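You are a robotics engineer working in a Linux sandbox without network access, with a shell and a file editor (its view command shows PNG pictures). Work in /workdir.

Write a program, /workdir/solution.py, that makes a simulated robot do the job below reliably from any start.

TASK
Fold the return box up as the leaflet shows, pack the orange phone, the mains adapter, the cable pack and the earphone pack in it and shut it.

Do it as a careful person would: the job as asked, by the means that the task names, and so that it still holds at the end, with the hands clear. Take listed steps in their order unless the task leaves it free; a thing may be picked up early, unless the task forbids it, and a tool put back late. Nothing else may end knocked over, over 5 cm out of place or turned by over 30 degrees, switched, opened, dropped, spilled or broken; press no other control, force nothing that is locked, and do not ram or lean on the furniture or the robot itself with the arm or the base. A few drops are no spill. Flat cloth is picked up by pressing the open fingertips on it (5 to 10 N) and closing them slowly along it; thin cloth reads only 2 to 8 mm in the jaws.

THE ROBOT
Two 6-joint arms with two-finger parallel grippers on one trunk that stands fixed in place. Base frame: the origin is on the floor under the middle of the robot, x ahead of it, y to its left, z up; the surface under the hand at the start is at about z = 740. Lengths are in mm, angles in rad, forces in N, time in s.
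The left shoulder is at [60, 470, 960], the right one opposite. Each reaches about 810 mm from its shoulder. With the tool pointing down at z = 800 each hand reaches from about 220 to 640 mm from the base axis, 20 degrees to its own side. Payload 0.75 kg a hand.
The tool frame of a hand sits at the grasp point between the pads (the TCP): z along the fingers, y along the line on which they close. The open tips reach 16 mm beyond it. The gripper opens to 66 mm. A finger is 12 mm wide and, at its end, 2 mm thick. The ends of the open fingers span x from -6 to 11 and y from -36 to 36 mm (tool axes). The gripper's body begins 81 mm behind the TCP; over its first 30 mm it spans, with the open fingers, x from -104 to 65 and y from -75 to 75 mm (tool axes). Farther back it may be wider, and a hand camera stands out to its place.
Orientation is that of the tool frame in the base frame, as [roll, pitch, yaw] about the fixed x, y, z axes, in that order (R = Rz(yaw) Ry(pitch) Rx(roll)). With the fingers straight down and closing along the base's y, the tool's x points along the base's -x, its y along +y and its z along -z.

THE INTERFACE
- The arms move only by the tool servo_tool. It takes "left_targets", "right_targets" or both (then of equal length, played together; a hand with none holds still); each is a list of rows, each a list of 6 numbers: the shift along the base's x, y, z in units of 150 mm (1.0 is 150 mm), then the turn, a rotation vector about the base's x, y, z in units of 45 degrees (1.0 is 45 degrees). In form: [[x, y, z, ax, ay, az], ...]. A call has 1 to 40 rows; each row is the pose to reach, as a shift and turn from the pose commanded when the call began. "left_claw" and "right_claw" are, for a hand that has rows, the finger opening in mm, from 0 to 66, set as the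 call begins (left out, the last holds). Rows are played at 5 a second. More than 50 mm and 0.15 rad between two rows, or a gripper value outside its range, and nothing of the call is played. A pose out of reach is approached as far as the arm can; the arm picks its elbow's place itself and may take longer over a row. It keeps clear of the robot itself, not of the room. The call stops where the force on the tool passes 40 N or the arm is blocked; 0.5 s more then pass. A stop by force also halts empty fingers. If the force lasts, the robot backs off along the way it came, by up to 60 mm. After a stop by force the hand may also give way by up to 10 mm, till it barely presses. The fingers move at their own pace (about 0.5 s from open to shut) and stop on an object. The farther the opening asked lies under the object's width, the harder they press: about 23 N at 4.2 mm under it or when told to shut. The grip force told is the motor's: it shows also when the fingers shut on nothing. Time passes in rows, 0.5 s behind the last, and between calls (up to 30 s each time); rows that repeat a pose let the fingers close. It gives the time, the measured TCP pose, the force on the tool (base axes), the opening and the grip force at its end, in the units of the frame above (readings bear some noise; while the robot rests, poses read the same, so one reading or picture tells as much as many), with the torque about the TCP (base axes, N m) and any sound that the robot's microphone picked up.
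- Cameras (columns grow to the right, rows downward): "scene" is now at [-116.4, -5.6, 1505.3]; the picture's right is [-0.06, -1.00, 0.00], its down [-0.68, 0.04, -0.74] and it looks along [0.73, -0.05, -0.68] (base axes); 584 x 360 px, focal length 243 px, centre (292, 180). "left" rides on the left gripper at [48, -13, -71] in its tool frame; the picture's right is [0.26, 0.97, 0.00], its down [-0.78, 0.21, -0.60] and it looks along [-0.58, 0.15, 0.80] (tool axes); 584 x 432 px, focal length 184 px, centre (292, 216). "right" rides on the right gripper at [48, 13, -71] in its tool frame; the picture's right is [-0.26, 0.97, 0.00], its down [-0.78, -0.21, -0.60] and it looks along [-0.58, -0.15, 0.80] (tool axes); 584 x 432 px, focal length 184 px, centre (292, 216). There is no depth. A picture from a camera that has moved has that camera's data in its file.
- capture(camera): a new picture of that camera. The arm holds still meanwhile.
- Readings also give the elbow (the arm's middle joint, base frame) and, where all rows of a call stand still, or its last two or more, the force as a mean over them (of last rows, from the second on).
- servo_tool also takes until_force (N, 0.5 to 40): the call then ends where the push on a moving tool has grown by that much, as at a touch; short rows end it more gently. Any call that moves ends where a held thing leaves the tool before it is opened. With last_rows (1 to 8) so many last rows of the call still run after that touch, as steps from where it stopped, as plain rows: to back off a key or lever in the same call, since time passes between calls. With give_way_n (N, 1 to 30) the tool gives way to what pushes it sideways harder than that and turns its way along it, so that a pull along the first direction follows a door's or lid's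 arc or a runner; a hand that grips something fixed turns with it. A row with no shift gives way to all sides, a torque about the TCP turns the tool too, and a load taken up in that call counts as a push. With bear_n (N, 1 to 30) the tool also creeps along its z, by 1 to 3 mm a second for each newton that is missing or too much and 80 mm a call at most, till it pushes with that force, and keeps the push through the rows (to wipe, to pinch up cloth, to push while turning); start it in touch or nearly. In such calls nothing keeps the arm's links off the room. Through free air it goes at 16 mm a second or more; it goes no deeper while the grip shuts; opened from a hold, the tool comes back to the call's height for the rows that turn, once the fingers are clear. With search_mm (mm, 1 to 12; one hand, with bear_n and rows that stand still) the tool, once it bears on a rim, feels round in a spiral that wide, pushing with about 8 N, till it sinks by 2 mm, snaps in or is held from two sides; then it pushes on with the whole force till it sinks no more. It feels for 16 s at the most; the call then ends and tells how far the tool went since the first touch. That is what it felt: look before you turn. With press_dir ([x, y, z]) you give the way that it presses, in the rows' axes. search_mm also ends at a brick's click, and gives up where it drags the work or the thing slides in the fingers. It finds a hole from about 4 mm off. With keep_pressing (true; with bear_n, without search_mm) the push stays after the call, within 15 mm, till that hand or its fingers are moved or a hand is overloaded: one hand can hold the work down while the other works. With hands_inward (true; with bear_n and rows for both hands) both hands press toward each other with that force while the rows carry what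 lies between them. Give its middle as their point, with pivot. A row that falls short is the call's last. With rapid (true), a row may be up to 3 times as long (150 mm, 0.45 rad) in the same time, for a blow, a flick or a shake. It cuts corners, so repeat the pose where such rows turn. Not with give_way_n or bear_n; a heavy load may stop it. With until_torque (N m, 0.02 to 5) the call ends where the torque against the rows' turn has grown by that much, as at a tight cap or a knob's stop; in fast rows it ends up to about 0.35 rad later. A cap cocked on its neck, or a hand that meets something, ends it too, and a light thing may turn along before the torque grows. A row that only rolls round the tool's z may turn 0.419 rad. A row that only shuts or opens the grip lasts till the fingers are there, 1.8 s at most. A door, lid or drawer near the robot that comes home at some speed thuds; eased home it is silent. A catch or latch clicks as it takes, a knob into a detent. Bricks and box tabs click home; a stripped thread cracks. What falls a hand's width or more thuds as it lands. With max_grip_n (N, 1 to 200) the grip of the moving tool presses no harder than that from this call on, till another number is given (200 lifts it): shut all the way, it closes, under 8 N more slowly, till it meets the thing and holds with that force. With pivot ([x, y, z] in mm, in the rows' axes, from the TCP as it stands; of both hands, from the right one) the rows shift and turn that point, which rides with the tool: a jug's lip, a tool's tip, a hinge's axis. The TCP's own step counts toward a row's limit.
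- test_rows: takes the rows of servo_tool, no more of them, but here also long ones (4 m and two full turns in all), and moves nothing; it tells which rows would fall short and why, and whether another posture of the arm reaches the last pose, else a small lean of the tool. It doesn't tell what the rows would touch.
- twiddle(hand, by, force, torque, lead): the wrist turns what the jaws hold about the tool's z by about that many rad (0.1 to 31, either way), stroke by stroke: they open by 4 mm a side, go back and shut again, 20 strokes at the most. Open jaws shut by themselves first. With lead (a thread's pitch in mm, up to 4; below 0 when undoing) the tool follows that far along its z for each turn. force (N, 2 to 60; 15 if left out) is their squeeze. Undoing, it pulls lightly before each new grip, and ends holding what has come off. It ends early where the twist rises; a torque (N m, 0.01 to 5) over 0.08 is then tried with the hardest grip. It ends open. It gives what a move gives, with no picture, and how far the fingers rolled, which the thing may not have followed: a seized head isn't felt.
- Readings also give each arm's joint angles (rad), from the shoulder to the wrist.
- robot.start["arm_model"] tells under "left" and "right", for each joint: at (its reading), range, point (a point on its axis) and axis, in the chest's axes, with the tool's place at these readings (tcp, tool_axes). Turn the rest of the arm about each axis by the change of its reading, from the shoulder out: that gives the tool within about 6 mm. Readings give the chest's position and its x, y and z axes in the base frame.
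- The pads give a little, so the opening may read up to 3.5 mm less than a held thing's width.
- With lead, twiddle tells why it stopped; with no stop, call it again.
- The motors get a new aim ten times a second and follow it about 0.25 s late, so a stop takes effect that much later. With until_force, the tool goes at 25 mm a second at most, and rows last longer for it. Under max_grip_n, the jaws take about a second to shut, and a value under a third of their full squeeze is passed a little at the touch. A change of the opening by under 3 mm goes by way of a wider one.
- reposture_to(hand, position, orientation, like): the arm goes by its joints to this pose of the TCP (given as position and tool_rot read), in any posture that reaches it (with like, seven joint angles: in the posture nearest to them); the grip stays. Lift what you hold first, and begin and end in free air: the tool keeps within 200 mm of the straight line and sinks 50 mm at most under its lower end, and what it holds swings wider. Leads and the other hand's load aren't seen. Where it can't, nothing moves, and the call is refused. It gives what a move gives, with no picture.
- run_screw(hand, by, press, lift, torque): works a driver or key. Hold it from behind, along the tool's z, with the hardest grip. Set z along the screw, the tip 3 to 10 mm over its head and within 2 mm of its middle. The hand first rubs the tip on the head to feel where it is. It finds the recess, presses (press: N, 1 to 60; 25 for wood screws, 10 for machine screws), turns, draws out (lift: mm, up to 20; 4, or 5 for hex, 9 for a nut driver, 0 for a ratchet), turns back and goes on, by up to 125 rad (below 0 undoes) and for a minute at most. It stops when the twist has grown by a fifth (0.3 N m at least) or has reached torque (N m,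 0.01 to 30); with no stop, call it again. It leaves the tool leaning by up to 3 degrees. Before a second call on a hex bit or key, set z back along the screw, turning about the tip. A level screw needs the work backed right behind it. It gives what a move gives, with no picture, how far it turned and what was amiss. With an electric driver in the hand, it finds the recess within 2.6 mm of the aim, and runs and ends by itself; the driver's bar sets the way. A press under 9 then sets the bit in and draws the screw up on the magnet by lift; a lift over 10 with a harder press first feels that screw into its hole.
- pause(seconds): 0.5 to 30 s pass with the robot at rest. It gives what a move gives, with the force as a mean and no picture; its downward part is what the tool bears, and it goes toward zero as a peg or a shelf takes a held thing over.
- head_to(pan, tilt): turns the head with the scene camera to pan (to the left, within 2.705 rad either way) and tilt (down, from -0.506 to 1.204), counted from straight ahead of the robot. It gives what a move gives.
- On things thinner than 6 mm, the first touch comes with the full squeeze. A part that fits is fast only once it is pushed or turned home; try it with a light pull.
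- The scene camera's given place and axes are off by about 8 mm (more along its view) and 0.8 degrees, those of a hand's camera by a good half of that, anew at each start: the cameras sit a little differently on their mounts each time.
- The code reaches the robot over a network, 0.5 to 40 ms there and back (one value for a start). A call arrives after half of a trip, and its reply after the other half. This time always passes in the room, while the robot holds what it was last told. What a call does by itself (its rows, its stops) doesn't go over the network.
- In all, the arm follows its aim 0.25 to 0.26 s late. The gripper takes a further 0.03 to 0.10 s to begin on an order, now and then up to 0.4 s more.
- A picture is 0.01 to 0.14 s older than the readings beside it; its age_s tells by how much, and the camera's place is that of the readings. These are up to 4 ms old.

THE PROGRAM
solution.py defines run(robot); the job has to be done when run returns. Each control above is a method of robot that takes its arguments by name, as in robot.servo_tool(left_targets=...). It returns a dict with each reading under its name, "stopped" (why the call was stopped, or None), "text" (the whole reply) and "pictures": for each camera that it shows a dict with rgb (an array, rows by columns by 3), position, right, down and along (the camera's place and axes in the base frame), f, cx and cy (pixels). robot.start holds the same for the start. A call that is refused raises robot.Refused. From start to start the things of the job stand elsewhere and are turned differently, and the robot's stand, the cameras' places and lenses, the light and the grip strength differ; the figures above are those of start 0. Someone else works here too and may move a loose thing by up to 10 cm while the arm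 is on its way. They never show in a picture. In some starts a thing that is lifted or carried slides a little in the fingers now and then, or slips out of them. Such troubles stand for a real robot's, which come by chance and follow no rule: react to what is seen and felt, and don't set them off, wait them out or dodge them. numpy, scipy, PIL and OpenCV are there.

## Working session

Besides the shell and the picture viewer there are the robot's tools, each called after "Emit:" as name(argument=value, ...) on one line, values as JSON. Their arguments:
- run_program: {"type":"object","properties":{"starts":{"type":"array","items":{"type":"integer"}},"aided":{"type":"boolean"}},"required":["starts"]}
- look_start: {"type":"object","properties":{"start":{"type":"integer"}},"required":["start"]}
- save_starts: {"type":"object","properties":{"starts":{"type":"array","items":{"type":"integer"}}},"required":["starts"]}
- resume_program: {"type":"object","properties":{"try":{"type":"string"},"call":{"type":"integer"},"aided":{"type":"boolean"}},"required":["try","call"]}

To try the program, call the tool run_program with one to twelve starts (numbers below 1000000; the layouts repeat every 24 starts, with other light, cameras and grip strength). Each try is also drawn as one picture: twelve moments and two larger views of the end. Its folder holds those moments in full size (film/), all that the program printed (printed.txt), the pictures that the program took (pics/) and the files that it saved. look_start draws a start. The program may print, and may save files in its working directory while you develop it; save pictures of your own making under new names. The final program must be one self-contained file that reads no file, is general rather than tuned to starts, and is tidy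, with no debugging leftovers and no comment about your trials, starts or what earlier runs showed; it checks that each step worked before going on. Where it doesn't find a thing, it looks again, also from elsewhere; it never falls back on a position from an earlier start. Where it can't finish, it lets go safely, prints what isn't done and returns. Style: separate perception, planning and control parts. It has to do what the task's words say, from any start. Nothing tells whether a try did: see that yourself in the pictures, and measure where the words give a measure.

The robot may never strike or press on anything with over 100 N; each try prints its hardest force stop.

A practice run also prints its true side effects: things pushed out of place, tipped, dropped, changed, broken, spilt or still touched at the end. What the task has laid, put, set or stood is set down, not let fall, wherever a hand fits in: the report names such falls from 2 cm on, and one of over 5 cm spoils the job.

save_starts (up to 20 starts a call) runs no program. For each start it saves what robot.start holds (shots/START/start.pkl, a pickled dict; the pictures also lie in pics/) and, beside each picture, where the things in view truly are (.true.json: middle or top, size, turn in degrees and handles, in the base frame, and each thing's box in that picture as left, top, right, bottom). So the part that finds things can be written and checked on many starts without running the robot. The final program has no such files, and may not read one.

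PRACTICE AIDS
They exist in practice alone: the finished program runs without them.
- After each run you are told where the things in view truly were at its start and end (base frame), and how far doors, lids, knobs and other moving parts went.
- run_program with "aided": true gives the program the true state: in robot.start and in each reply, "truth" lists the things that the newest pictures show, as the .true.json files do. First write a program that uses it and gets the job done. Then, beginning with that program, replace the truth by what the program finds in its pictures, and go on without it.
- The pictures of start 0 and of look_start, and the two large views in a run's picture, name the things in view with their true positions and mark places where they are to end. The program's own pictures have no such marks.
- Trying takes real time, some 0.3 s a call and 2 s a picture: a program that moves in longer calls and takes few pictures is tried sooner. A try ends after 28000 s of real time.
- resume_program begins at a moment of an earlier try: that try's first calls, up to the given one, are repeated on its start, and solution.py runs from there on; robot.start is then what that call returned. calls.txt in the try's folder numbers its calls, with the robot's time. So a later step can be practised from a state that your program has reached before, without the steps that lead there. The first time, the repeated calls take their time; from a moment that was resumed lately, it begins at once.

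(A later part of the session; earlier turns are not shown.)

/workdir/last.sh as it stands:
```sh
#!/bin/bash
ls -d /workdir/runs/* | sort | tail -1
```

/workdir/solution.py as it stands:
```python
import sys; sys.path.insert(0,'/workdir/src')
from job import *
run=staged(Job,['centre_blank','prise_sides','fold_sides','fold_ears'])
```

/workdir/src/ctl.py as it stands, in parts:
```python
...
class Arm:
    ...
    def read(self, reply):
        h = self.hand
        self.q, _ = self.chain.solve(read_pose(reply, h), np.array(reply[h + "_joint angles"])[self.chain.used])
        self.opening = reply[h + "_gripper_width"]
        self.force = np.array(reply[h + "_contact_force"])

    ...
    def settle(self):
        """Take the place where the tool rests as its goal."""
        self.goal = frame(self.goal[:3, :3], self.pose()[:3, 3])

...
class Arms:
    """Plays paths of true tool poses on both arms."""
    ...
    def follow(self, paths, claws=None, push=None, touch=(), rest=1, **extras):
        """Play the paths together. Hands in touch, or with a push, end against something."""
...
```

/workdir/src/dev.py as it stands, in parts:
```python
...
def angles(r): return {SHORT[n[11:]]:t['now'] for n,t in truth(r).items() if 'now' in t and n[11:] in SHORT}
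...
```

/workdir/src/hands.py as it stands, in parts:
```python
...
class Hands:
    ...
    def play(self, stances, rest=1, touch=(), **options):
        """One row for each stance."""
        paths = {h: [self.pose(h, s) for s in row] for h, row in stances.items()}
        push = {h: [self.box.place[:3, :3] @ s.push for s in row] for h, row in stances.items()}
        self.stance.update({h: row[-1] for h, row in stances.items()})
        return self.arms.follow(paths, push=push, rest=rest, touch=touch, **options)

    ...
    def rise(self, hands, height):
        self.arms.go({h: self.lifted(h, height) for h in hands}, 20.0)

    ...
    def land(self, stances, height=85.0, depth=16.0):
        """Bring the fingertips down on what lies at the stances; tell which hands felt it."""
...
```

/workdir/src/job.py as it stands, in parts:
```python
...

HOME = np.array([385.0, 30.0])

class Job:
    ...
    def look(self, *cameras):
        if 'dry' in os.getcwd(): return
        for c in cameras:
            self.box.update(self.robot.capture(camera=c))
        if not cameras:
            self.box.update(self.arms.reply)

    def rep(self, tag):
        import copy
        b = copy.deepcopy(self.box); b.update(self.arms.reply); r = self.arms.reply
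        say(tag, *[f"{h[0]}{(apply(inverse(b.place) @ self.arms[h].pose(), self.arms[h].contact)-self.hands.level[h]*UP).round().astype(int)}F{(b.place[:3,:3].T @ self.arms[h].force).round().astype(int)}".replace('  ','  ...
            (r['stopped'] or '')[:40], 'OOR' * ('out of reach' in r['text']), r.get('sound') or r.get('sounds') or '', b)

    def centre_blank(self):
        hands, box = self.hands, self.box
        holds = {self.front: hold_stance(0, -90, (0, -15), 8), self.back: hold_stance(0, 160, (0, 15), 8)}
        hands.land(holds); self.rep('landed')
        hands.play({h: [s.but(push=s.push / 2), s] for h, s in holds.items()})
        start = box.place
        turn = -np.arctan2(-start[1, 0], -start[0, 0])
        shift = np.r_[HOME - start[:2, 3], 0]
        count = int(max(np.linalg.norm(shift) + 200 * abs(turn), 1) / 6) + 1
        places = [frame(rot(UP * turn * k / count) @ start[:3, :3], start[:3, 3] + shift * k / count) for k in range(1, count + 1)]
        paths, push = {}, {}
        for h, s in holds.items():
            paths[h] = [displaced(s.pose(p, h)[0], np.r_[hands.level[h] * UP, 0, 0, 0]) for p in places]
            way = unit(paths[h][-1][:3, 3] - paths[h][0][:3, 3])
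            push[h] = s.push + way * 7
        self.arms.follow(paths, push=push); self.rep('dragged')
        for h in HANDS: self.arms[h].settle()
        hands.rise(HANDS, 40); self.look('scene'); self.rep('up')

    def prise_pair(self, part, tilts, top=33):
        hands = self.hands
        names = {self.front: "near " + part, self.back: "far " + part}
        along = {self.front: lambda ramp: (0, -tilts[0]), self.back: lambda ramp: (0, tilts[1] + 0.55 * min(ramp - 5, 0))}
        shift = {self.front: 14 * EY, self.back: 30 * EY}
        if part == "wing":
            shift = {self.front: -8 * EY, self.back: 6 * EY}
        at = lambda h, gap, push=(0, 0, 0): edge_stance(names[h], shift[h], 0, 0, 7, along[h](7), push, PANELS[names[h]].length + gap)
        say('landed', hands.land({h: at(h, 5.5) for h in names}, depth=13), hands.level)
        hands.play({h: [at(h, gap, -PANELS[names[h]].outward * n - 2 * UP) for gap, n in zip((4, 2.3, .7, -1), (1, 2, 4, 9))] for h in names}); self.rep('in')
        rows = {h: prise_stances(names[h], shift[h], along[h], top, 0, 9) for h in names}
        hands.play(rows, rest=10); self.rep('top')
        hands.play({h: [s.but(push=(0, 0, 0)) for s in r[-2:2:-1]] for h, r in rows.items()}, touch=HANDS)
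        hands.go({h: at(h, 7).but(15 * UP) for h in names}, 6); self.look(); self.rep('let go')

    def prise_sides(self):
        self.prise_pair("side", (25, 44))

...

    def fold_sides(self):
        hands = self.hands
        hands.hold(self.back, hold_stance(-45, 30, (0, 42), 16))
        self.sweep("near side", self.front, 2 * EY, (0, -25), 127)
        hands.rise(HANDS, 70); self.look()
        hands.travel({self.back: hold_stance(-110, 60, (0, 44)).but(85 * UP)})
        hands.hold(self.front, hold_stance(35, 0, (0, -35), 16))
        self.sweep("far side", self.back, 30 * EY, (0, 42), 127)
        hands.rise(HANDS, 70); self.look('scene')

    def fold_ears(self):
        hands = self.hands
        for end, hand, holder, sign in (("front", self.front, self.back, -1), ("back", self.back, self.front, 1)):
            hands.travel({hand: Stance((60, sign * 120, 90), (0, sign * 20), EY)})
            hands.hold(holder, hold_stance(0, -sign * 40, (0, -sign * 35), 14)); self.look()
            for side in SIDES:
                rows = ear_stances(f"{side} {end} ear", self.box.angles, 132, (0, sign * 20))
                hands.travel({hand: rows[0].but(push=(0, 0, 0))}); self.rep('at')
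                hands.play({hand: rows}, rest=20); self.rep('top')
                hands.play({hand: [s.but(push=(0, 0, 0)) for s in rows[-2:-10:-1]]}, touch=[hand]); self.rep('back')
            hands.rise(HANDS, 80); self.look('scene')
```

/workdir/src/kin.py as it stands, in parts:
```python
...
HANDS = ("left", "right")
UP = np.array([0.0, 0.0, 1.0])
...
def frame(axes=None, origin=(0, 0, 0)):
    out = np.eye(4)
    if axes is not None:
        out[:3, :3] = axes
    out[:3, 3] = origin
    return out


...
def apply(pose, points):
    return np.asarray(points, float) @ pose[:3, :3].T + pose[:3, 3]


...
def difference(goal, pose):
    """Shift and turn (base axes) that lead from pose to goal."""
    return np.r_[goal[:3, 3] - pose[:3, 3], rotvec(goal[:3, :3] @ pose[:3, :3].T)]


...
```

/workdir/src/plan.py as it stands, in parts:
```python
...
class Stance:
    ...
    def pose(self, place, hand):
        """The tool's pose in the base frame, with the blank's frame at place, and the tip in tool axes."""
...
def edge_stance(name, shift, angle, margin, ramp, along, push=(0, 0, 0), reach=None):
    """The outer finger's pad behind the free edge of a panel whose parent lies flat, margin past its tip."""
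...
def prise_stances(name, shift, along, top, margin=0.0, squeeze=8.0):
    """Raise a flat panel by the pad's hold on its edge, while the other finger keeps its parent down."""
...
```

```bash
cd /workdir; cat $(./last.sh)/out.txt
```

```text
landed l[ -2 -90 1]F[11 -7 12] r[ 1 158 2]F[ 4 8 12]    [409 25 165.1] 
dragged l[ 30 -90 3]F[-13 7 0] r[-10 159 3]F[9 6 6]    [399 25 175.6] 
up l[ 30 -88 39]F[ 2 -2 -6] r[-14 160 39]F[ 2 1 -6]    [398 25 175.9] 
== centre_blank call 16 clock 20.4 out [398 25 175.9] 
landed ['right'] {'left': np.float64(-1.1777847092851061), 'right': np.float64(-1.1739392829081225)}
in l[147 11 -3]F[16 -6 7] r[-145 28 1]F[-25 -10 -7]    [397 24 175.8] 
top l[122 9 21]F[ 8 -7 3] r[-120 19 24]F[-8 -6 -3]    [400 26 175.6] NS6 FS5
let go l[168 16 15]F[-8 9 -6] r[-143 26 13]F[15 10 4]    [410 23 175.0] NS6 FS5
== prise_sides call 33 clock 44.4 out [410 23 175.0] NS6 FS5
at l[155 -7 2]F[ 6 -7 6] r[-46 30 2]F[-6 -7 1]    [408 17 175.0] NS6 FS5
top l[ 59 -12 35]F[ 7 -5 2] r[-47 30 2]F[-4 -4 3]    [408 16 174.8] NS7 FS5
back l[122 -5 40]F[-9 9 -4] r[-47 30 2]F[-3 -3 3]    [408 16 174.9] NS7 FS5
at l[35 1 2]F[-7 8 4] r[-155 32 1]F[11 9 6]    [406 19 174.8] NS7 FS5
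top l[35 1 2]F[-4 6 4] r[-58 33 34]F[-7 -7 -5]    [405 20 174.8] NS7 FS5
back l[35 1 2]F[-2 4 4] r[-123 35 44]F[12 9 3]    [405 20 174.7] NS7 FS5
== fold_sides call 70 clock 108.4 out [404 21 174.7] NS7 FS5
at l[ 128 -110 4]F[-3 3 -1] r[-1 40 2]F[0 3 2] stopped in row 10 (left hand): the force   [406 15 175.4] FS5
top l[130 -50 44]F[ 4 -6 3] r[-1 40 2]F[-1 0 0]    [406 15 175.0] NS5 FS5
back l[ 119 -100 48]F[-8 8 -4] r[-1 40 2]F[0 0 0]    [406 15 175.0] NS5 FS5
at l[-126 -114 4]F[ 9 -4 18] r[ 2 38 2]F[-1 0 1]    [410 14 172.2] NS5
top l[-122 -46 30]F[ 16 -10 1] r[ 2 40 2]F[0 1 0]    [409 16 175.0] NS5 FS4
back l[-117 -100 34]F[-20 11 -4] r[ 3 40 2]F[0 0 1]    [409 16 175.0] NS5 FS4
at l[ 0 -41 2]F[ 4 -3 2] r[126 102 4]F[ 0 -3 1] stopped in row 10 (right hand): the forc   [408 16 175.0] FS4
top l[ -2 -43 2]F[ 2 -1 1] r[134 45 44]F[3 8 2]    [406 15 175.3] NS5 FS4
back l[ -2 -43 2]F[ 1 -1 0] r[123 94 47]F[ -4 -10 -6]    [406 15 175.3] NS5 FS4
at l[ -1 -41 2]F[1 0 2] r[-126 111 1]F[ 8 5 14]    [409 16 177.7] NS5
top l[ 0 -43 2]F[1 0 1] r[-127 44 30]F[13 13 2]    [408 14 174.9] NS5 FS4
back l[ 0 -43 2]F[ 0 -1 0] r[-120 95 33]F[-15 -13 -4]    [408 14 174.9] NS5 FS4
== fold_ears call 114 clock 202.2 out [408 14 174.9] NS5 FS4
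```

```bash
cd /workdir && python - <<'E'
s=open('src/job.py').read()
a=s.index("    def prise_pair"); b=s.index("    def prise_sides")
s=s[:a]+'''    def prise_pair(self, part, tilts, top=36):
        hands, box = self.hands, self.box
        names = {self.front: "near " + part, self.back: "far " + part}
        along = {self.front: lambda ramp: (0, -tilts[0]), self.back: lambda ramp: (0, tilts[1] + 0.55 * min(ramp - 5, 0))}
        shift = {self.front: 14 * EY, self.back: 30 * EY}
        if part == "wing":
            shift = {self.front: -8 * EY, self.back: 6 * EY}
        at = lambda h, gap, push=(0, 0, 0): edge_stance(names[h], shift[h], 0, 0, 7, along[h](7), push, PANELS[names[h]].length + gap)
        for attempt in range(4):
            rests = {h: max(box.angles[n], 0) for h, n in names.items()}
            if min(rests.values()) > 14: return
            say('landed', hands.land({h: at(h, 5.5) for h in names}, 25 if attempt else 85, depth=13), hands.level)
            hands.play({h: [at(h, gap, -PANELS[names[h]].outward * n - d * UP) for gap, n, d in ((4.5, 2, 5), (3, 5, 6), (1.5, 7, 6), (0, 10, 6), (-1, 14, 6))] for h in names}); self.rep('in')
            margins = {h: min(8, PANELS[n].length * np.sin(np.radians(rests[h]))) for h, n in names.items()}
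            rows = {h: prise_stances(names[h], shift[h], along[h], top, margins[h], 10) for h in names}
            for h in rows:
                for s in rows[h]: s.tip[2] = max(s.tip[2], -1.5)
            for part in (slice(0, 4), slice(4, 8), slice(8, None)):
                hands.play({h: r[part] for h, r in rows.items()}, rest=0); self.rep('top')
            hands.play({h: r[-1:] for h, r in rows.items()}, rest=5); self.rep('held')
            hands.play({h: [s.but(push=(0, 0, 0)) for s in r[-2:3:-1]] for h, r in rows.items()}, touch=HANDS)
            hands.go({h: at(h, 7).but(15 * UP) for h in names}, 6); self.look(); self.rep('let go')
            if 'dry' in os.getcwd(): break

'''+s[b:]
s=s.replace("""        hands.rise(HANDS, 40); self.look('scene'); self.rep('up')
""","""        hands.rise(HANDS, 25); self.look(); self.rep('up')
""")
s=s.replace("""    def centre_blank(self):
        hands, box = self.hands, self.box
""","""    def centre_blank(self):
        for attempt in range(3):
            if np.linalg.norm(self.box.place[:2, 3] - HOME) < 8 and abs(self.box.yaw - 180) < 3: break
            self.drag(25 if attempt else 85)
        self.look('scene')

    def drag(self, height):
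        hands, box = self.hands, self.box
""").replace("hands.land(holds); self.rep('landed')","hands.land(holds, height); self.rep('landed')")
s=s.replace("""self.arms.follow(paths, push=push); self.rep('dragged')
""","""self.arms.follow(paths, push=push); self.rep('dragged')
        for _ in range(3):
            for h in HANDS:
                miss = (paths[h][-1][:3, 3] - self.arms[h].pose()[:3, 3]) * [1, 1, 0]
                push[h] = push[h] + np.clip(miss * 0.4, -4, 4) * (np.linalg.norm(miss) > 3)
            self.arms.follow({h: p[-1:] for h, p in paths.items()}, push=push); self.rep('more')
""")
open('src/job.py','w').write(s)
E
sed -i "s/,'fold_sides','fold_ears'//" solution.py; python dry.py 0 2>&1 | tail -3
```

```text
left min [ 0.7  0.2  1.4 -0.   0.3 -1.5] max [1.  0.8 1.9 0.7 1.5 0.9] last [ 1.   0.5  1.9  0.6  0.4 -1.4] minabs q4 0.33
right min [ 0.6  0.1  1.2 -0.   0.3 -1.4] max [0.9 1.  1.8 1.1 1.7 0.9] last [ 0.6  0.9  1.2  1.   0.7 -1.4] minabs q4 0.28
83 calls
```

Emit:
run_program(starts=[0], aided=true)

```text
start 0: the program ran to its end; ended at 127 s after 118 calls; force stops 0; side effects: none; picture: runs/024_start0/film.png
truly, at the start (base frame, mm): return box middle [408.0, 26.0, 741.0], turned 165.0 degrees; orange phone middle [404.0, 377.0, 748.0], turned 114.0 degrees; return box inside top [408.0, 24.0, 743.0], turned 165.0 degrees; mains adapter middle [635.0, 276.0, 751.0], turned 11.0 degrees; cable pack middle [383.0, -351.0, 750.0], turned -24.0 degrees; earphone pack middle [629.0, -350.0, 749.0], turned 174.0 degrees; return box right front ear middle [314.0, 154.0, 741.0], turned to -0.0 degrees (shut 90.0, open 0.0); return box right side middle [288.0, 57.0, 741.0], turned to 0.0 degrees (shut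 90.0, open 0.0); return box front wall middle [433.0, 122.0, 741.0], turned to -0.0 degrees (shut 90.0, open 0.0); return box wall top middle [440.0, 149.0, 741.0], turned to -0.0 degrees (shut 90.0, open 0.0); return box inner wall middle [447.0, 175.0, 741.0], turned to -0.0 degrees (shut 90.0, open 0.0); return box lid middle [359.0, -160.0, 741.0], turned to -0.0 degrees (shut 90.0, open 0.0); return box right lid wing middle [249.0, -134.0, 741.0], turned to 0.0 degrees (shut 90.0, open 0.0); return box lid flap middle [337.0, -246.0, 741.0], turned to 0.0 degrees (shut 90.0, open 0.0); return box right back ear middle [264.0, -38.0, 741.0], turned to 0.0 degrees (shut 90.0, open 0.0); return box back wall middle [383.0, -70.0, 741.0], turned to -0.0 degrees (shut 90.0, open 0.0)
truly, at the end (base frame, mm): return box middle [357.0, 26.0, 742.0], turned -179.0 degrees; orange phone middle [404.0, 377.0, 748.0], turned 114.0 degrees; return box inside top [357.0, 24.0, 743.0], turned -179.0 degrees; mains adapter middle [635.0, 276.0, 751.0], turned 11.0 degrees; cable pack middle [383.0, -351.0, 750.0], turned -24.0 degrees; earphone pack middle [629.0, -350.0, 749.0], turned 174.0 degrees; return box right side middle [234.0, 23.0, 742.0], turned to 0.0 degrees (shut 90.0, open 0.0); return box left side middle [481.0, 29.0, 742.0], turned to 0.0 degrees (shut 90.0, open 0.0); return box right back ear middle [236.0, -75.0, 742.0], turned to 0.0 degrees (shut 90.0, open 0.0); return box left back ear middle [483.0, -69.0, 742.0], turned to 0.1 degrees (shut 90.0, open 0.0); return box right front ear middle [232.0, 123.0, 742.0], turned to 0.0 degrees (shut 90.0, open 0.0); return box left front ear middle [479.0, 129.0, 742.0], turned to 0.0 degrees (shut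 90.0, open 0.0); return box back wall middle [360.0, -73.0, 741.0], turned to -0.0 degrees (shut 90.0, open 0.0); return box front wall middle [355.0, 125.0, 742.0], turned to 0.0 degrees (shut 90.0, open 0.0); return box left lid wing middle [475.0, -167.0, 742.0], turned to 0.1 degrees (shut 90.0, open 0.0); return box right lid wing middle [249.0, -172.0, 742.0], turned to 0.1 degrees (shut 90.0, open 0.0)
truly, parts that move: return box right front ear turns from 90 (shut) to 0 (open) degrees: -0 at the start, -0 to -0 on the way, 0 at the end; return box right side turns from 90 (shut) to 0 (open) degrees: 0 at the start, 0 to 0 on the way, 0 at the end; return box front wall turns from 90 (shut) to 0 (open) degrees: -0 at the start, -0 to 0.1 on the way, 0 at the end; return box wall top turns from 90 (shut) to 0 (open) degrees: -0 at the start, -0 to 0.1 on the way, 0.1 at the end; return box inner wall turns from 90 (shut) to 0 (open) degrees: -0 at the start, -0 to -0 on the way, 0 at the end; return box lid turns from 90 (shut) to 0 (open) degrees: -0 at the start, -0 to -0 on the way, 0 at the end; return box right lid wing turns from 90 (shut) to 0 (open) degrees: 0 at the start, 0 to 0.1 on the way, 0.1 at the end; return box lid flap turns from 90 (shut) to 0 (open) degrees: 0 at the start, 0 to 0 on the way, 0 at the end
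```

```bash
cd /workdir; cat $(./last.sh)/out.txt
```

```text
landed l[ -2 -90 1]F[ 6 -5 11] r[ 1 157 1]F[ 4 8 12]    [409 25 165.2] 
dragged l[ 26 -92 3]F[-11 7 1] r[ -8 159 2]F[10 7 6]    [397 26 177.1] 
more l[ 25 -92 3]F[-6 7 1] r[ -7 158 3]F[-4 -2 4]    [397 26 176.8] 
more l[ 18 -94 2]F[-6 6 -2] r[ -4 157 2]F[-1 1 5]    [395 28 175.8] 
more l[ 18 -94 2]F[-5 5 -2] r[ -4 157 2]F[-2 0 5]    [395 28 175.7] 
up l[ 20 -94 24]F[-1 0 -7] r[ -8 156 26]F[ 0 -1 -7]    [394 27 175.6] 
landed l[ -2 -92 2]F[ 2 -3 10] r[ 0 159 1]F[ 4 4 11]    [394 27 175.6] 
dragged l[ 8 -91 2]F[-11 7 1] r[ -7 156 2]F[10 6 4]    [385 29 179.4] 
more l[ 8 -91 2]F[-5 7 1] r[ -7 156 2]F[0 0 3]    [385 29 179.4] 
more l[ 7 -91 2]F[-4 8 0] r[ -6 157 2]F[3 3 5]    [385 29 179.1] 
more l[ 1 -96 2]F[0 1 0] r[ -5 157 1]F[-1 -2 6]    [385 29 179.1] 
up l[ -1 -95 25]F[-8 7 -6] r[ -7 156 23]F[ 1 -1 -6]    [384 28 179.1] 
== centre_blank call 37 clock 40.8 out [384 28 179.1] 
landed [] {'left': np.float64(-1.410215202651898), 'right': np.float64(-0.9471246955303059)}
in l[91 6 5]F[ 5 -9 5] r[-145 27 0]F[-14 -6 -2]    [355 29 181.7] 
top l[93 8 16]F[ 7 -10 4] r[-147 25 6]F[-12 -8 -5]    [354 29 181.7] 
top l[90 6 23]F[ 8 -9 4] r[-146 26 16]F[-11 -8 -4]    [354 29 181.7] 
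top l[83 7 34]F[ 6 -7 -2] r[-144 27 23]F[-12 -10 -5]    [353 29 181.6] 
held l[83 8 34]F[ 6 -6 -1] r[-144 27 23]F[-10 -8 -5]    [353 29 181.6] 
let go l[125 13 22]F[-6 10 -6] r[-184 39 21]F[15 10 5]    [354 28 181.5] 
landed [] {'left': np.float64(-1.410215202651898), 'right': np.float64(-0.9471246955303059)}
in l[141 15 26]F[1 0 0] r[-169 17 49]F[-3 -2 3]  OOR  [354 28 181.5] 
top l[140 14 20]F[ 5 -9 4] r[-136 17 2]F[-13 -10 -4]  OOR  [354 28 181.7] 
top l[119 14 15]F[ 7 -8 5] r[-120 12 24]F[-11 -10 -6]    [356 28 181.2] 
top l[113 13 24]F[ 5 -6 -3] r[-115 14 32]F[-11 -10 -6]    [356 28 181.1] 
held l[113 13 25]F[ 3 -4 -3] r[-115 14 32]F[-10 -9 -6]    [356 28 181.1] 
let go l[148 20 13]F[-6 11 -4] r[-157 25 32]F[12 8 3]  OOR  [356 28 181.2] 
landed [] {'left': np.float64(-1.410215202651898), 'right': np.float64(-0.9471246955303059)}
in l[148 25 35]F[ 0 5 -1] r[-156 27 -1]F[-14 -10 -7]  OOR  [356 28 181.2] 
top l[139 16 17]F[ 5 -9 3] r[-141 14 25]F[-13 -10 -7]  OOR  [356 28 181.2] 
top l[123 15 15]F[ 8 -8 5] r[-118 11 31]F[-11 -11 -6]    [362 27 180.8] 
top l[117 13 23]F[ 4 -5 -3] r[-114 13 39]F[-10 -10 -6]    [363 27 180.8] 
held l[117 13 24]F[ 3 -4 -4] r[-114 13 40]F[-11 -9 -6]    [363 27 180.8] 
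let go l[141 18 11]F[-12 11 -7] r[-161 22 39]F[14 9 4]  OOR  [357 26 181.1] 
landed [] {'left': np.float64(-1.410215202651898), 'right': np.float64(-0.9471246955303059)}
in l[152 21 38]F[-3 6 -4] r[-154 25 -1]F[-15 -10 -7]  OOR  [357 26 181.1] 
top l[122 13 18]F[ 6 -8 3] r[-126 10 23]F[-13 -10 -7]    [357 26 181.1] 
top l[118 14 26]F[ 7 -9 4] r[-125 10 33]F[-11 -10 -7]    [357 26 181.1] 
top l[114 13 33]F[ 4 -4 -4] r[-121 11 39]F[-10 -9 -6]    [357 26 181.2] 
held l[113 13 34]F[ 3 -3 -3] r[-121 11 40]F[-8 -7 -6]    [357 26 181.2] 
let go l[150 20 23]F[-5 10 -6] r[-161 21 42]F[13 9 4]  OOR  [357 26 181.1] 
== prise_sides call 118 clock 127.0 out [357 26 181.1] 
```

```bash
cd /workdir && cat > lg.py <<'E'
import pickle,sys,glob,numpy as np,re
sys.path.insert(0,'/workdir/src'); from dev import *
run=sorted(glob.glob('/workdir/runs/*'))[-1] if sys.argv[1]=='-' else glob.glob('/workdir/runs/'+sys.argv[1]+'*')[0]
l=pickle.load(open(run+'/log.pkl','rb')); a,b=int(sys.argv[2]),int(sys.argv[3])
for i,(n,k,r) in enumerate(l):
    if a<=i<=b:
        if n in('servo_tool','pause'):
            extra=[x for x in r['text'].split('\n') if not re.match(r'(clock|left_|right_|chest|head|left joints|right joints|truth)',x)]
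            print(i,len(k.get('left_targets',k.get('right_targets',[]))),*[f"{h[0]}{np.array(r[h+'_position'])} F{np.array(r[h+'_contact_force']).round()} w{r[h+'_gripper_width']:.0f}" for h in HANDS if h+'_targets' in k],' '.join(extra)[:250])
        else: print(i,n,k)
E
python lg.py - 38 50; python lg.py - 55 60
```

```text
38 11 l[261.3  16.2 847.3] F[ 4. -6.  1.] w66 r[508.9  -5.6 852.9] F[-15. -11.   2.] w66 
39 7 l[257.7  12.1 784.3] F[1. 0. 4.] w66 r[511.6  -4.6 788.9] F[-14.  -9.   5.] w66 
40 4 l[257.6  12.6 783.5] F[-0.  1.  4.] w66 r[510.9  -5.2 782.8] F[2. 1. 2.] w66 left hand out of reach, approached as far as the arm can: row 1 (row 1: the arm would meet the robot's body; short by 5.0 mm and 0.0 rad)
41 1 l[258.5  11.2 784.2] F[-3.  8.  3.] w66 r[511.9  -4.2 783.6] F[1. 1. 1.] w66 
42 1 l[258.5  10.9 784.3] F[-2.  5.  4.] w66 r[513.1  -3.5 784.7] F[1. 0. 2.] w66 
43 1 l[258.6  10.5 782.2] F[-2.  7.  4.] w66 r[513.6  -3.  784.9] F[2. 2. 3.] w66 
44 1 l[258.4  10.  780.3] F[-3.  5.  4.] w66 r[513.2  -3.4 780.4] F[-9. -7.  4.] w66 
45 1 l[258.1   9.8 779. ] F[-2.  4.  4.] w66 r[513.6  -3.3 779.1] F[5. 2. 2.] w66 
46 1 l[258.2   9.7 778.8] F[-2.  4.  4.] w66 
47 1 l[258.1  10.2 776.5] F[-3.  6.  4.] w66 
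48 1 l[258.1  10.1 776.4] F[-4.  6.  5.] w66 
49 1 l[258.2   9.9 776.4] F[-3.  5.  4.] w66 
50 1 l[258.3   9.8 776.4] F[-2.  5.  4.] w66 
55 6 l[306.6  17.3 781.6] F[-6.  6. -1.] w66 r[461.7   6.7 775.7] F[10.  9. -5.] w66 
56 8 l[272.9   9.5 772.3] F[  8. -11.  -5.] w66 r[496.3  -5.4 775.9] F[-12.  -9.   5.] w66 
57 6 l[258.2   8.8 785.8] F[  6. -10.  -6.] w66 r[510.9  -7.3 787.2] F[-15. -10.   5.] w66 
58 4 l[243.   10.1 788.3] F[  7. -10.  -5.] w66 r[496.1  -3.  788.4] F[16. 10. -6.] w66 left hand out of reach, approached as far as the arm can: row 2 (row 2: the arm would meet the robot's body; short by 13.0 mm and 0.017 rad)
59 3 l[242.8  10.2 788.6] F[  5. -10.  -5.] w66 r[494.3   7.2 814.1] F[10.  6. -6.] w66 left hand out of reach, approached as far as the arm can: row 1 (row 1: the arm would meet the robot's body; short by 10.0 mm and 0.017 rad)
60 9 l[241.9  10.  788.6] F[ 5. -9. -6.] w66 r[494.    8.2 814.6] F[ 9.  7. -4.] w66 left hand out of reach, approached as far as the arm can: row 1 (row 1: the arm would meet the robot's body; short by 8.0 mm and 0.0 rad)
```

View /workdir/runs/024_start0/film.png

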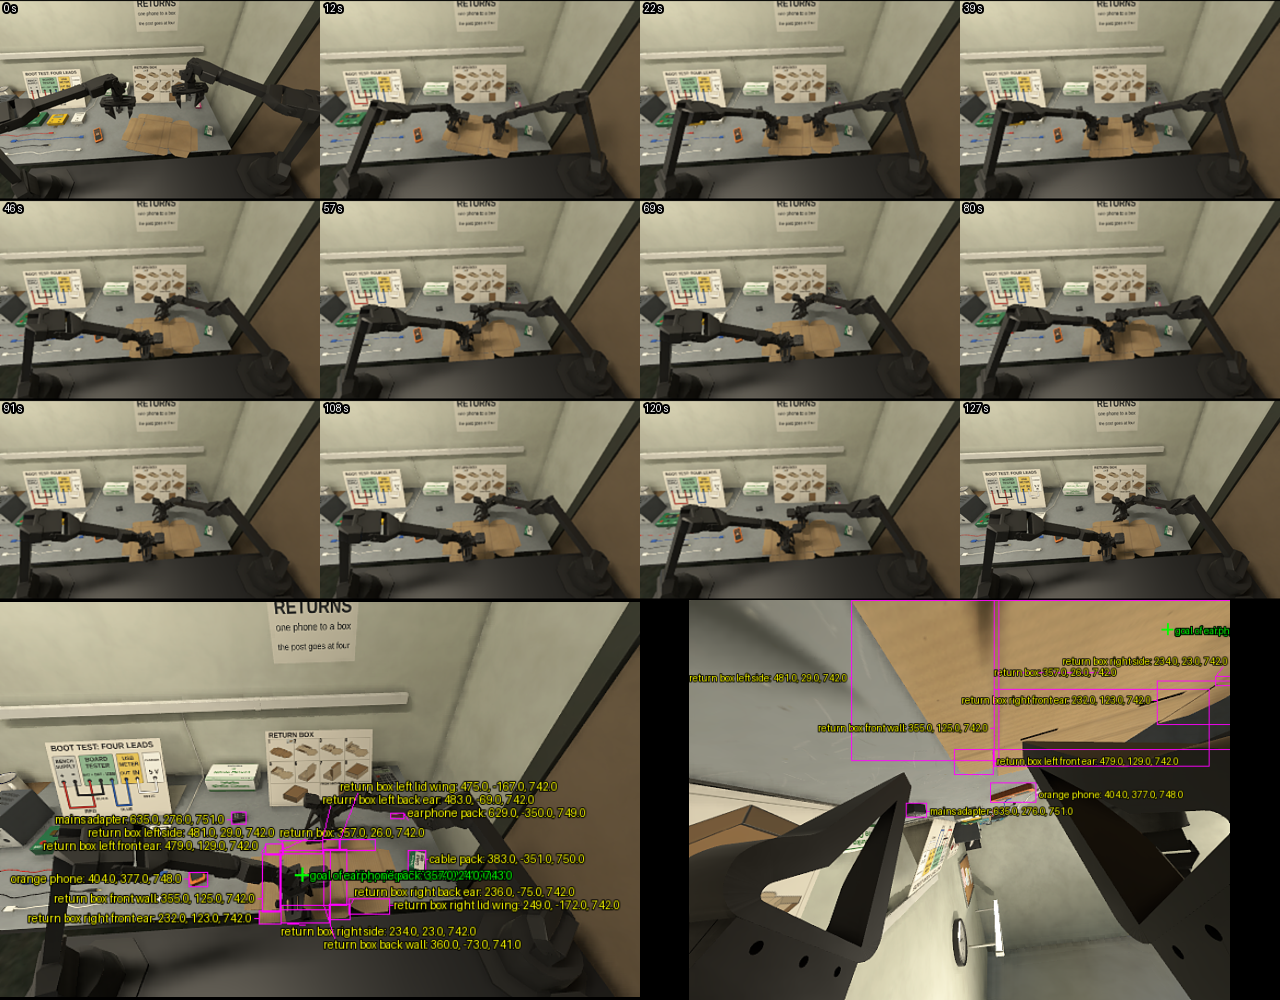

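```bash
cd /workdir && python lg.py 023 17 30 | cut -c1-260 | grep -c reach; cp solution.py /tmp/sol_staged.py; cat > solution.py <<'E'
import sys; sys.path.insert(0,'/workdir/src')
from job import *
import re
def run(robot):
    A=Arms(robot)
    for h,y,tilt,ramp in (('left',0,25,7),('left',0,25,0),('left',0,25,-10),('left',0,0,0),('left',0,44,7),('left',-120,40,7),('left',150,10,7),('right',0,-25,7)):
      for z in (-1.5,25):
        lo,hi=180,300
        for _ in range(6):
            x=(lo+hi)/2
            B=frame(np.diag([-1.,-1,1]),[x+148.6,y,741.5])
            s=edge_stance('near side',0*EY,0,0,ramp,(0,-tilt)).but((z+1.5)*UP)
            P=[s.but(d).pose(B,h)[0] for d in ((-80,0,120),(-80,0,0),(0,0,0))]
            r=robot.test_rows(**{h+'_targets':[(difference(p,A[h].told)/ROW_UNITS).tolist() for p in P]})
            if 'body' in r['text']: lo=x; t=r['text']
            else: hi=x
        pts=apply(P[-1],[[xx,yy,zz] for xx in(-40,25) for yy in(-75,75) for zz in(-81,-111)]); k=pts[:,0].argmin()
        say(h,y,tilt,ramp,z,'tip x',hi,'tcp',P[-1][:3,3],'rail',pts[k])
    say(t[:400])
E

```

```text
0
```

Emit:
run_program(starts=[0])

```text
start 0: the program ran to its end; ended at 4 s after 96 calls; force stops 0; side effects: none; picture: runs/025_start0/film.png
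truly, at the start (base frame, mm): return box middle [408.0, 26.0, 741.0], turned 165.0 degrees; orange phone middle [404.0, 377.0, 748.0], turned 114.0 degrees; return box inside top [408.0, 24.0, 743.0], turned 165.0 degrees; mains adapter middle [635.0, 276.0, 751.0], turned 11.0 degrees; cable pack middle [383.0, -351.0, 750.0], turned -24.0 degrees; earphone pack middle [629.0, -350.0, 749.0], turned 174.0 degrees; return box right front ear middle [314.0, 154.0, 741.0], turned to -0.0 degrees (shut 90.0, open 0.0); return box right side middle [288.0, 57.0, 741.0], turned to 0.0 degrees (shut 90.0, open 0.0); return box front wall middle [433.0, 122.0, 741.0], turned to -0.0 degrees (shut 90.0, open 0.0); return box wall top middle [440.0, 149.0, 741.0], turned to -0.0 degrees (shut 90.0, open 0.0); return box inner wall middle [447.0, 175.0, 741.0], turned to -0.0 degrees (shut 90.0, open 0.0); return box lid middle [359.0, -160.0, 741.0], turned to -0.0 degrees (shut 90.0, open 0.0); return box right lid wing middle [249.0, -134.0, 741.0], turned to 0.0 degrees (shut 90.0, open 0.0); return box lid flap middle [337.0, -246.0, 741.0], turned to 0.0 degrees (shut 90.0, open 0.0); return box right back ear middle [264.0, -38.0, 741.0], turned to 0.0 degrees (shut 90.0, open 0.0); return box back wall middle [383.0, -70.0, 741.0], turned to -0.0 degrees (shut 90.0, open 0.0)
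truly, at the end (base frame, mm): return box middle [408.0, 26.0, 741.0], turned 165.0 degrees; orange phone middle [404.0, 377.0, 748.0], turned 114.0 degrees; return box inside top [408.0, 24.0, 743.0], turned 165.0 degrees; mains adapter middle [635.0, 276.0, 751.0], turned 11.0 degrees; cable pack middle [383.0, -351.0, 750.0], turned -24.0 degrees; earphone pack middle [629.0, -350.0, 749.0], turned 174.0 degrees; return box right front ear middle [314.0, 154.0, 741.0], turned to -0.0 degrees (shut 90.0, open 0.0); return box right side middle [288.0, 57.0, 741.0], turned to 0.0 degrees (shut 90.0, open 0.0); return box front wall middle [433.0, 122.0, 741.0], turned to -0.0 degrees (shut 90.0, open 0.0); return box wall top middle [440.0, 149.0, 741.0], turned to -0.0 degrees (shut 90.0, open 0.0); return box inner wall middle [447.0, 175.0, 741.0], turned to -0.0 degrees (shut 90.0, open 0.0); return box lid middle [359.0, -160.0, 741.0], turned to -0.0 degrees (shut 90.0, open 0.0); return box right lid wing middle [249.0, -134.0, 741.0], turned to 0.0 degrees (shut 90.0, open 0.0); return box right back ear middle [264.0, -38.0, 741.0], turned to 0.0 degrees (shut 90.0, open 0.0); return box lid flap middle [337.0, -246.0, 741.0], turned to 0.0 degrees (shut 90.0, open 0.0); return box back wall middle [383.0, -70.0, 741.0], turned to -0.0 degrees (shut 90.0, open 0.0)
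truly, parts that move: return box right front ear turns from 90 (shut) to 0 (open) degrees: -0 at the start, -0 to -0 on the way, -0 at the end; return box right side turns from 90 (shut) to 0 (open) degrees: 0 at the start, 0 to 0 on the way, 0 at the end; return box front wall turns from 90 (shut) to 0 (open) degrees: -0 at the start, -0 to -0 on the way, -0 at the end; return box wall top turns from 90 (shut) to 0 (open) degrees: -0 at the start, -0 to -0 on the way, -0 at the end; return box inner wall turns from 90 (shut) to 0 (open) degrees: -0 at the start, -0 to -0 on the way, -0 at the end; return box lid turns from 90 (shut) to 0 (open) degrees: -0 at the start, -0 to -0 on the way, -0 at the end; return box right lid wing turns from 90 (shut) to 0 (open) degrees: 0 at the start, 0 to 0 on the way, 0 at the end; return box lid flap turns from 90 (shut) to 0 (open) degrees: 0 at the start, 0 to 0 on the way, 0 at the end
```

```bash
cd /workdir && cat $(./last.sh)/out.txt
```

```text
left 0 25 7 -1.5 tip x 228.75 tcp [257.4  -1.4 762.2] rail [168.6   9.3 869.7]
left 0 25 7 25 tip x 210.0 tcp [238.6  -1.4 788.7] rail [149.9   9.3 896.2]
left 0 25 0 -1.5 tip x 217.5 tcp [248.6  -1.4 758.3] rail [173.6  -3.4 848.6]
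left 0 25 0 25 tip x 202.5 tcp [233.6  -1.4 784.8] rail [158.6  -3.4 875.1]
left 0 25 -10 -1.5 tip x 202.5 tcp [236.3  -1.4 752.3] rail [173.4  55.5 827.2]
left 0 25 -10 25 tip x 191.25 tcp [225.1  -1.4 778.8] rail [162.1  55.5 853.7]
left 0 0 0 -1.5 tip x 217.5 tcp [248.6  -4.  756. ] rail [173.6 -44.  837. ]
left 0 0 0 25 tip x 200.625 tcp [233.6  -4.  782.5] rail [158.6 -44.  863.5]
left 0 44 7 -1.5 tip x 226.875 tcp [257.5   4.6 761.7] rail [169.9  53.  859.3]
left 0 44 7 25 tip x 225.0 tcp [253.7   4.6 788.2] rail [166.2  53.  885.8]
left -120 40 7 -1.5 tip x 226.875 tcp [ 257.4 -116.6  761.9] rail [169.5 -75.9 862.7]
left -120 40 7 25 tip x 225.0 tcp [ 253.7 -116.6  788.4] rail [165.7 -75.9 889.2]
left 150 10 7 -1.5 tip x 228.75 tcp [257.5 143.9 761.2] rail [168.9 123.8 867.5]
left 150 10 7 25 tip x 210.0 tcp [238.8 143.9 787.7] rail [150.2 123.8 894. ]
right 0 -25 7 -1.5 tip x 228.75 tcp [257.4   1.4 762.2] rail [168.6  -9.3 869.7]
right 0 -25 7 25 tip x 210.0 tcp [238.6   1.4 788.7] rail [149.9  -9.3 896.2]
right hand would fall short: row 3 (row 3: the arm would meet the robot's body; short by 4.0 mm and 0.0 rad; no clear posture reaches the last pose from here; it does with the tool turned by [-0.192, 0.175, 0.052] rad about the base axes)
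```

```bash
cd /workdir && cp /tmp/sol_staged.py solution.py && sed -i "s/'prise_sides'\]/'prise_sides','fold_sides','fold_ears']/" solution.py && python - <<'E'
s=open('src/job.py').read()
s=s.replace("HOME = np.array([385.0, 30.0])","HOME = np.array([405.0, 0.0])")
a=s.index("        for _ in range(3):\n            for h in HANDS:\n                miss"); b=s.index("        for h in HANDS: self.arms[h].settle()")
s=s[:a]+s[b:]
s=s.replace("""    def fold_sides(self):
        hands = self.hands
""","""    def fold_sides(self):
        hands = self.hands
        if 'dry' not in os.getcwd(): assert self.box.angles['near side'] > 12
""").replace("""    def fold_ears(self):
        hands = self.hands
""","""    def fold_ears(self):
        hands = self.hands
        assert min(self.box.angles['near side'], self.box.angles['far side']) > 60
""")
open('src/job.py','w').write(s)
E
python dry.py 0 2>&1 | tail -3
```

```text
left min [ 0.5  0.2  0.4 -0.   0.3 -1.8] max [1.  1.2 2.1 0.9 1.5 0.9] last [ 0.7  0.6  1.5  0.7  0.9 -1.6] minabs q4 0.32
right min [ 0.6  0.1  1.2 -0.   0.3 -1.6] max [1.1 1.  1.9 1.3 1.7 0.9] last [ 0.7  0.6  1.4  0.3  0.8 -0.7] minabs q4 0.28
160 calls
```

Emit:
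run_program(starts=[0], aided=true)

```text
start 0: the program ran to its end; ended at 254 s after 167 calls; force stops 0; side effects: none; picture: runs/026_start0/film.png
truly, at the start (base frame, mm): return box middle [408.0, 26.0, 741.0], turned 165.0 degrees; orange phone middle [404.0, 377.0, 748.0], turned 114.0 degrees; return box inside top [408.0, 24.0, 743.0], turned 165.0 degrees; mains adapter middle [635.0, 276.0, 751.0], turned 11.0 degrees; cable pack middle [383.0, -351.0, 750.0], turned -24.0 degrees; earphone pack middle [629.0, -350.0, 749.0], turned 174.0 degrees; return box right front ear middle [314.0, 154.0, 741.0], turned to -0.0 degrees (shut 90.0, open 0.0); return box right side middle [288.0, 57.0, 741.0], turned to 0.0 degrees (shut 90.0, open 0.0); return box front wall middle [433.0, 122.0, 741.0], turned to -0.0 degrees (shut 90.0, open 0.0); return box wall top middle [440.0, 149.0, 741.0], turned to -0.0 degrees (shut 90.0, open 0.0); return box inner wall middle [447.0, 175.0, 741.0], turned to -0.0 degrees (shut 90.0, open 0.0); return box lid middle [359.0, -160.0, 741.0], turned to -0.0 degrees (shut 90.0, open 0.0); return box right lid wing middle [249.0, -134.0, 741.0], turned to 0.0 degrees (shut 90.0, open 0.0); return box lid flap middle [337.0, -246.0, 741.0], turned to 0.0 degrees (shut 90.0, open 0.0); return box right back ear middle [264.0, -38.0, 741.0], turned to 0.0 degrees (shut 90.0, open 0.0); return box back wall middle [383.0, -70.0, 741.0], turned to -0.0 degrees (shut 90.0, open 0.0)
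truly, at the end (base frame, mm): return box middle [411.0, -4.0, 741.0], turned -179.0 degrees; orange phone middle [404.0, 377.0, 748.0], turned 114.0 degrees; return box inside top [411.0, -6.0, 743.0], turned -179.0 degrees; mains adapter middle [635.0, 276.0, 751.0], turned 11.0 degrees; cable pack middle [384.0, -352.0, 750.0], turned -23.0 degrees; earphone pack middle [629.0, -350.0, 749.0], turned 174.0 degrees; return box left back ear middle [495.0, -81.0, 774.0], turned to 75.3 degrees (shut 90.0, open 0.0); return box left front ear middle [495.0, 83.0, 773.0], turned to 58.8 degrees (shut 90.0, open 0.0); return box front wall middle [410.0, 95.0, 742.0], turned to 0.1 degrees (shut 90.0, open 0.0); return box back wall middle [412.0, -103.0, 741.0], turned to 0.0 degrees (shut 90.0, open 0.0); return box right front ear middle [329.0, 76.0, 774.0], turned to 70.0 degrees (shut 90.0, open 0.0); return box left side middle [519.0, -3.0, 765.0], turned to 68.9 degrees (shut 90.0, open 0.0); return box wall top middle [410.0, 123.0, 742.0], turned to 0.1 degrees (shut 90.0, open 0.0); return box left lid wing middle [526.0, -198.0, 742.0], turned to 0.3 degrees (shut 90.0, open 0.0); return box right side middle [304.0, -5.0, 765.0], turned to 70.5 degrees (shut 90.0, open 0.0); return box lid middle [413.0, -196.0, 741.0], turned to 0.0 degrees (shut 90.0, open 0.0)
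truly, parts that move: return box right front ear turns from 90 (shut) to 0 (open) degrees: -0 at the start, -3.3 to 131.5 on the way, 70 at the end; return box right side turns from 90 (shut) to 0 (open) degrees: 0 at the start, -0.3 to 136.1 on the way, 70.5 at the end; return box front wall turns from 90 (shut) to 0 (open) degrees: -0 at the start, -0 to 0.2 on the way, 0.1 at the end; return box wall top turns from 90 (shut) to 0 (open) degrees: -0 at the start, -0 to 0.1 on the way, 0.1 at the end; return box inner wall turns from 90 (shut) to 0 (open) degrees: -0 at the start, -0 to -0 on the way, 0 at the end; return box lid turns from 90 (shut) to 0 (open) degrees: -0 at the start, -0.1 to -0 on the way, 0 at the end; return box right lid wing turns from 90 (shut) to 0 (open) degrees: 0 at the start, 0 to 0.2 on the way, 0.2 at the end; return box lid flap turns from 90 (shut) to 0 (open) degrees: 0 at the start, 0 to 0.3 on the way, 0.3 at the end
```

```bash
cd /workdir; cat $(./last.sh)/out.txt
```

```text
landed l[ -1 -90 1]F[14 -6 11] r[ 1 158 1]F[ 1 7 10]    [410 24 165.0] 
dragged l[ 20 -84 2]F[-8 6 -1] r[ -8 164 2]F[10 3 9]    [411 -5 178.4] 
up l[ 23 -85 23]F[ 0 0 -5] r[-11 165 24]F[ 1 1 -6]    [411 -6 178.6] 
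landed l[ -1 -91 1]F[ 5 -6 11] r[ 0 160 1]F[ 5 5 11]    [411 -6 178.5] 
dragged l[ 2 -93 2]F[-12 9 1] r[ 3 156 2]F[5 8 7]    [401 3 179.7] 
up l[ 1 -92 25]F[-6 4 -6] r[ 0 154 26]F[-3 -3 -7]    [400 4 179.6] 
== centre_blank call 30 clock 33.6 out [400 4 179.6] 
landed ['right'] {'left': np.float64(-1.3999783769456826), 'right': np.float64(-1.4263612847710192)}
in l[147 9 -6]F[ 27 -16 8] r[-145 29 -1]F[-31 -9 -4]    [397 3 179.4] 
top l[147 10 6]F[21 -9 5] r[-144 29 8]F[-27 -6 -7]    [400 -1 179.2] NS15 FS10
top l[144 10 16]F[ 24 -12 9] r[-142 28 18]F[-24 -6 -5]    [400 -1 179.4] NS27 FS22
top l[122 2 25]F[ 6 -7 1] r[-108 10 23]F[-9 -7 -4]    [409 -1 179.1] NS12 FS10
held l[121 3 26]F[ 5 -6 1] r[-107 10 23]F[-7 -7 -4]    [409 -1 179.1] NS12 FS10
let go l[176 10 13]F[-7 10 -7] r[-138 19 15]F[15 10 4]    [419 -4 178.4] NS12 FS10
landed ['right', 'left'] {'left': np.float64(-1.347609992807179), 'right': np.float64(-1.6784754708539822)}
in l[145 13 -1]F[ 29 -16 14] r[-143 30 4]F[-22 -4 -1]    [421 -4 177.9] NS12 FS16
top l[146 12 -2]F[20 -9 6] r[-143 30 7]F[-27 -8 -3]    [421 -6 178.4] NS12 FS20
top l[145 13 8]F[ 22 -10 7] r[-140 30 16]F[-21 -4 -3]    [421 -5 178.0] NS24 FS32
top l[141 12 17]F[ 23 -12 6] r[-134 30 26]F[-20 -5 0]    [423 -5 178.6] NS36 FS46
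held l[141 12 17]F[ 22 -10 7] r[-133 31 27]F[-17 -3 0]    [423 -5 178.8] NS36 FS47
let go l[158 13 13]F[-8 11 -5] r[-154 30 14]F[18 9 4]    [421 -6 178.9] NS14 FS20
landed [] {'left': np.float64(-1.347609992807179), 'right': np.float64(-1.6784754708539822)}
in l[144 13 -1]F[ 24 -13 11] r[-138 31 4]F[-23 -3 0]    [424 -5 178.7] NS14 FS27
top l[146 13 -1]F[ 18 -10 6] r[-137 30 9]F[-24 -7 -2]    [425 -5 179.1] NS15 FS33
top l[145 13 8]F[20 -9 7] r[-133 32 18]F[-22 -6 -1]    [427 -4 179.4] NS25 FS45
top l[141 13 16]F[ 20 -11 6] r[-123 32 28]F[-18 -5 0]    [431 -2 179.6] NS37 FS65
held l[141 13 17]F[ 18 -10 6] r[-121 32 28]F[-16 -4 1]    [432 -2 179.7] NS37 FS66
let go l[162 15 14]F[-7 11 -6] r[-150 31 13]F[18 9 5]    [427 -4 179.1] NS17 FS33
== prise_sides call 85 clock 100.4 out [427 -4 179.1] NS17 FS33
at l[153 -4 2]F[ 2 -5 6] r[-45 30 2]F[-5 -6 4]    [426 -10 179.2] NS17 FS33
top l[70 -8 30]F[ 9 -5 4] r[-45 30 2]F[-4 -3 5]    [429 -12 178.5] NS136 NFE-3 NBE-3 FS33
back l[128 -4 32]F[-9 12 -5] r[-45 30 2]F[-4 -3 5]    [428 -13 178.5] NS79 NFE-1 NBE-1 FS33
at l[35 -1 2]F[-4 7 3] r[-150 31 16]F[4 3 4]    [426 -10 178.3] NS79 NFE-1 NBE-1 FS33
top l[35 0 2]F[-2 3 5] r[-69 31 31]F[-8 -2 -3]    [425 -9 178.1] NS79 NFE-1 NBE-1 FS135 FFE-2 FBE-2
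back l[35 0 2]F[-3 4 5] r[-123 33 33]F[13 9 4]    [425 -9 178.1] NS79 NFE-1 NBE-1 FS78 FFE-1 FBE-1
== fold_sides call 122 clock 162.8 out [423 -7 177.9] NS79 NFE-1 NBE-1 FS78 FFE-1 FBE-1
at l[ 126 -110 23]F[-2 2 4] r[ 1 41 2]F[-4 -5 2]    [425 -9 178.1] NS79 NFE-1 NBE-1 FS78 FFE-1? FBE-1
top l[ 75 -46 41]F[ 5 -8 2] r[ 1 41 2]F[-2 -4 3]    [424 -10 178.2] NS70 NFE132 NBE-1 FS78 FFE-1? FBE-1
back l[ 66 -98 33]F[-9 10 -5] r[ 1 41 2]F[-2 -4 3]    [424 -10 178.2] NS70 NFE75 NBE-1 FS78 FFE-1? FBE-1
at l[-127 -112 24]F[-6 4 2] r[ 1 41 2]F[-2 -2 2]    [424 -11 178.2] NS70 NFE75 NBE-1 FS78 FFE-1 FBE-1
top l[-74 -49 42]F[11 -9 2] r[ 1 41 2]F[-1 -2 4]    [424 -11 178.3] NS70 NFE75 NBE-1 FS70 FFE130 FBE-1
back l[-70 -99 33]F[-15 11 -5] r[ 1 41 2]F[-1 -2 3]    [424 -11 178.3] NS70 NFE75 NBE-1 FS70 FFE74 FBE-1
at l[-10 -40 2]F[-9 8 4] r[124 112 23]F[-2 -2 5]    [413 -7 180.4] NS79 NFE70 NBE-1 FS74 FFE60 FBE-1?
top l[-10 -40 2]F[-5 4 3] r[75 48 40]F[5 7 2]    [413 -6 180.3] NS70 NFE70 NBE129 FS74 FFE60 FBE-1?
back l[-10 -40 2]F[-5 5 2] r[65 99 32]F[-7 -8 -5]    [413 -6 180.3] NS70 NFE70 NBE73 FS74 FFE60 FBE-1?
at l[-10 -40 2]F[-3 4 2] r[-128 112 18]F[-1 -1 4]    [413 -6 180.4] NS70 NFE70 NBE-1? FS74 FFE60 FBE-1
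top l[-10 -39 2]F[-3 3 3] r[-79 50 43]F[10 9 2]    [412 -5 180.2] NS70 NFE70 NBE73 FS69 FFE59 FBE133
back l[-10 -40 2]F[-2 2 4] r[-71 100 33]F[-13 -10 -4]    [412 -5 180.2] NS70 NFE70 NBE-1? FS69 FFE59 FBE75
== fold_ears call 167 clock 253.8 out [411 -4 180.5] NS70 NFE70 NBE-1? FS69 FFE59 FBE75
```

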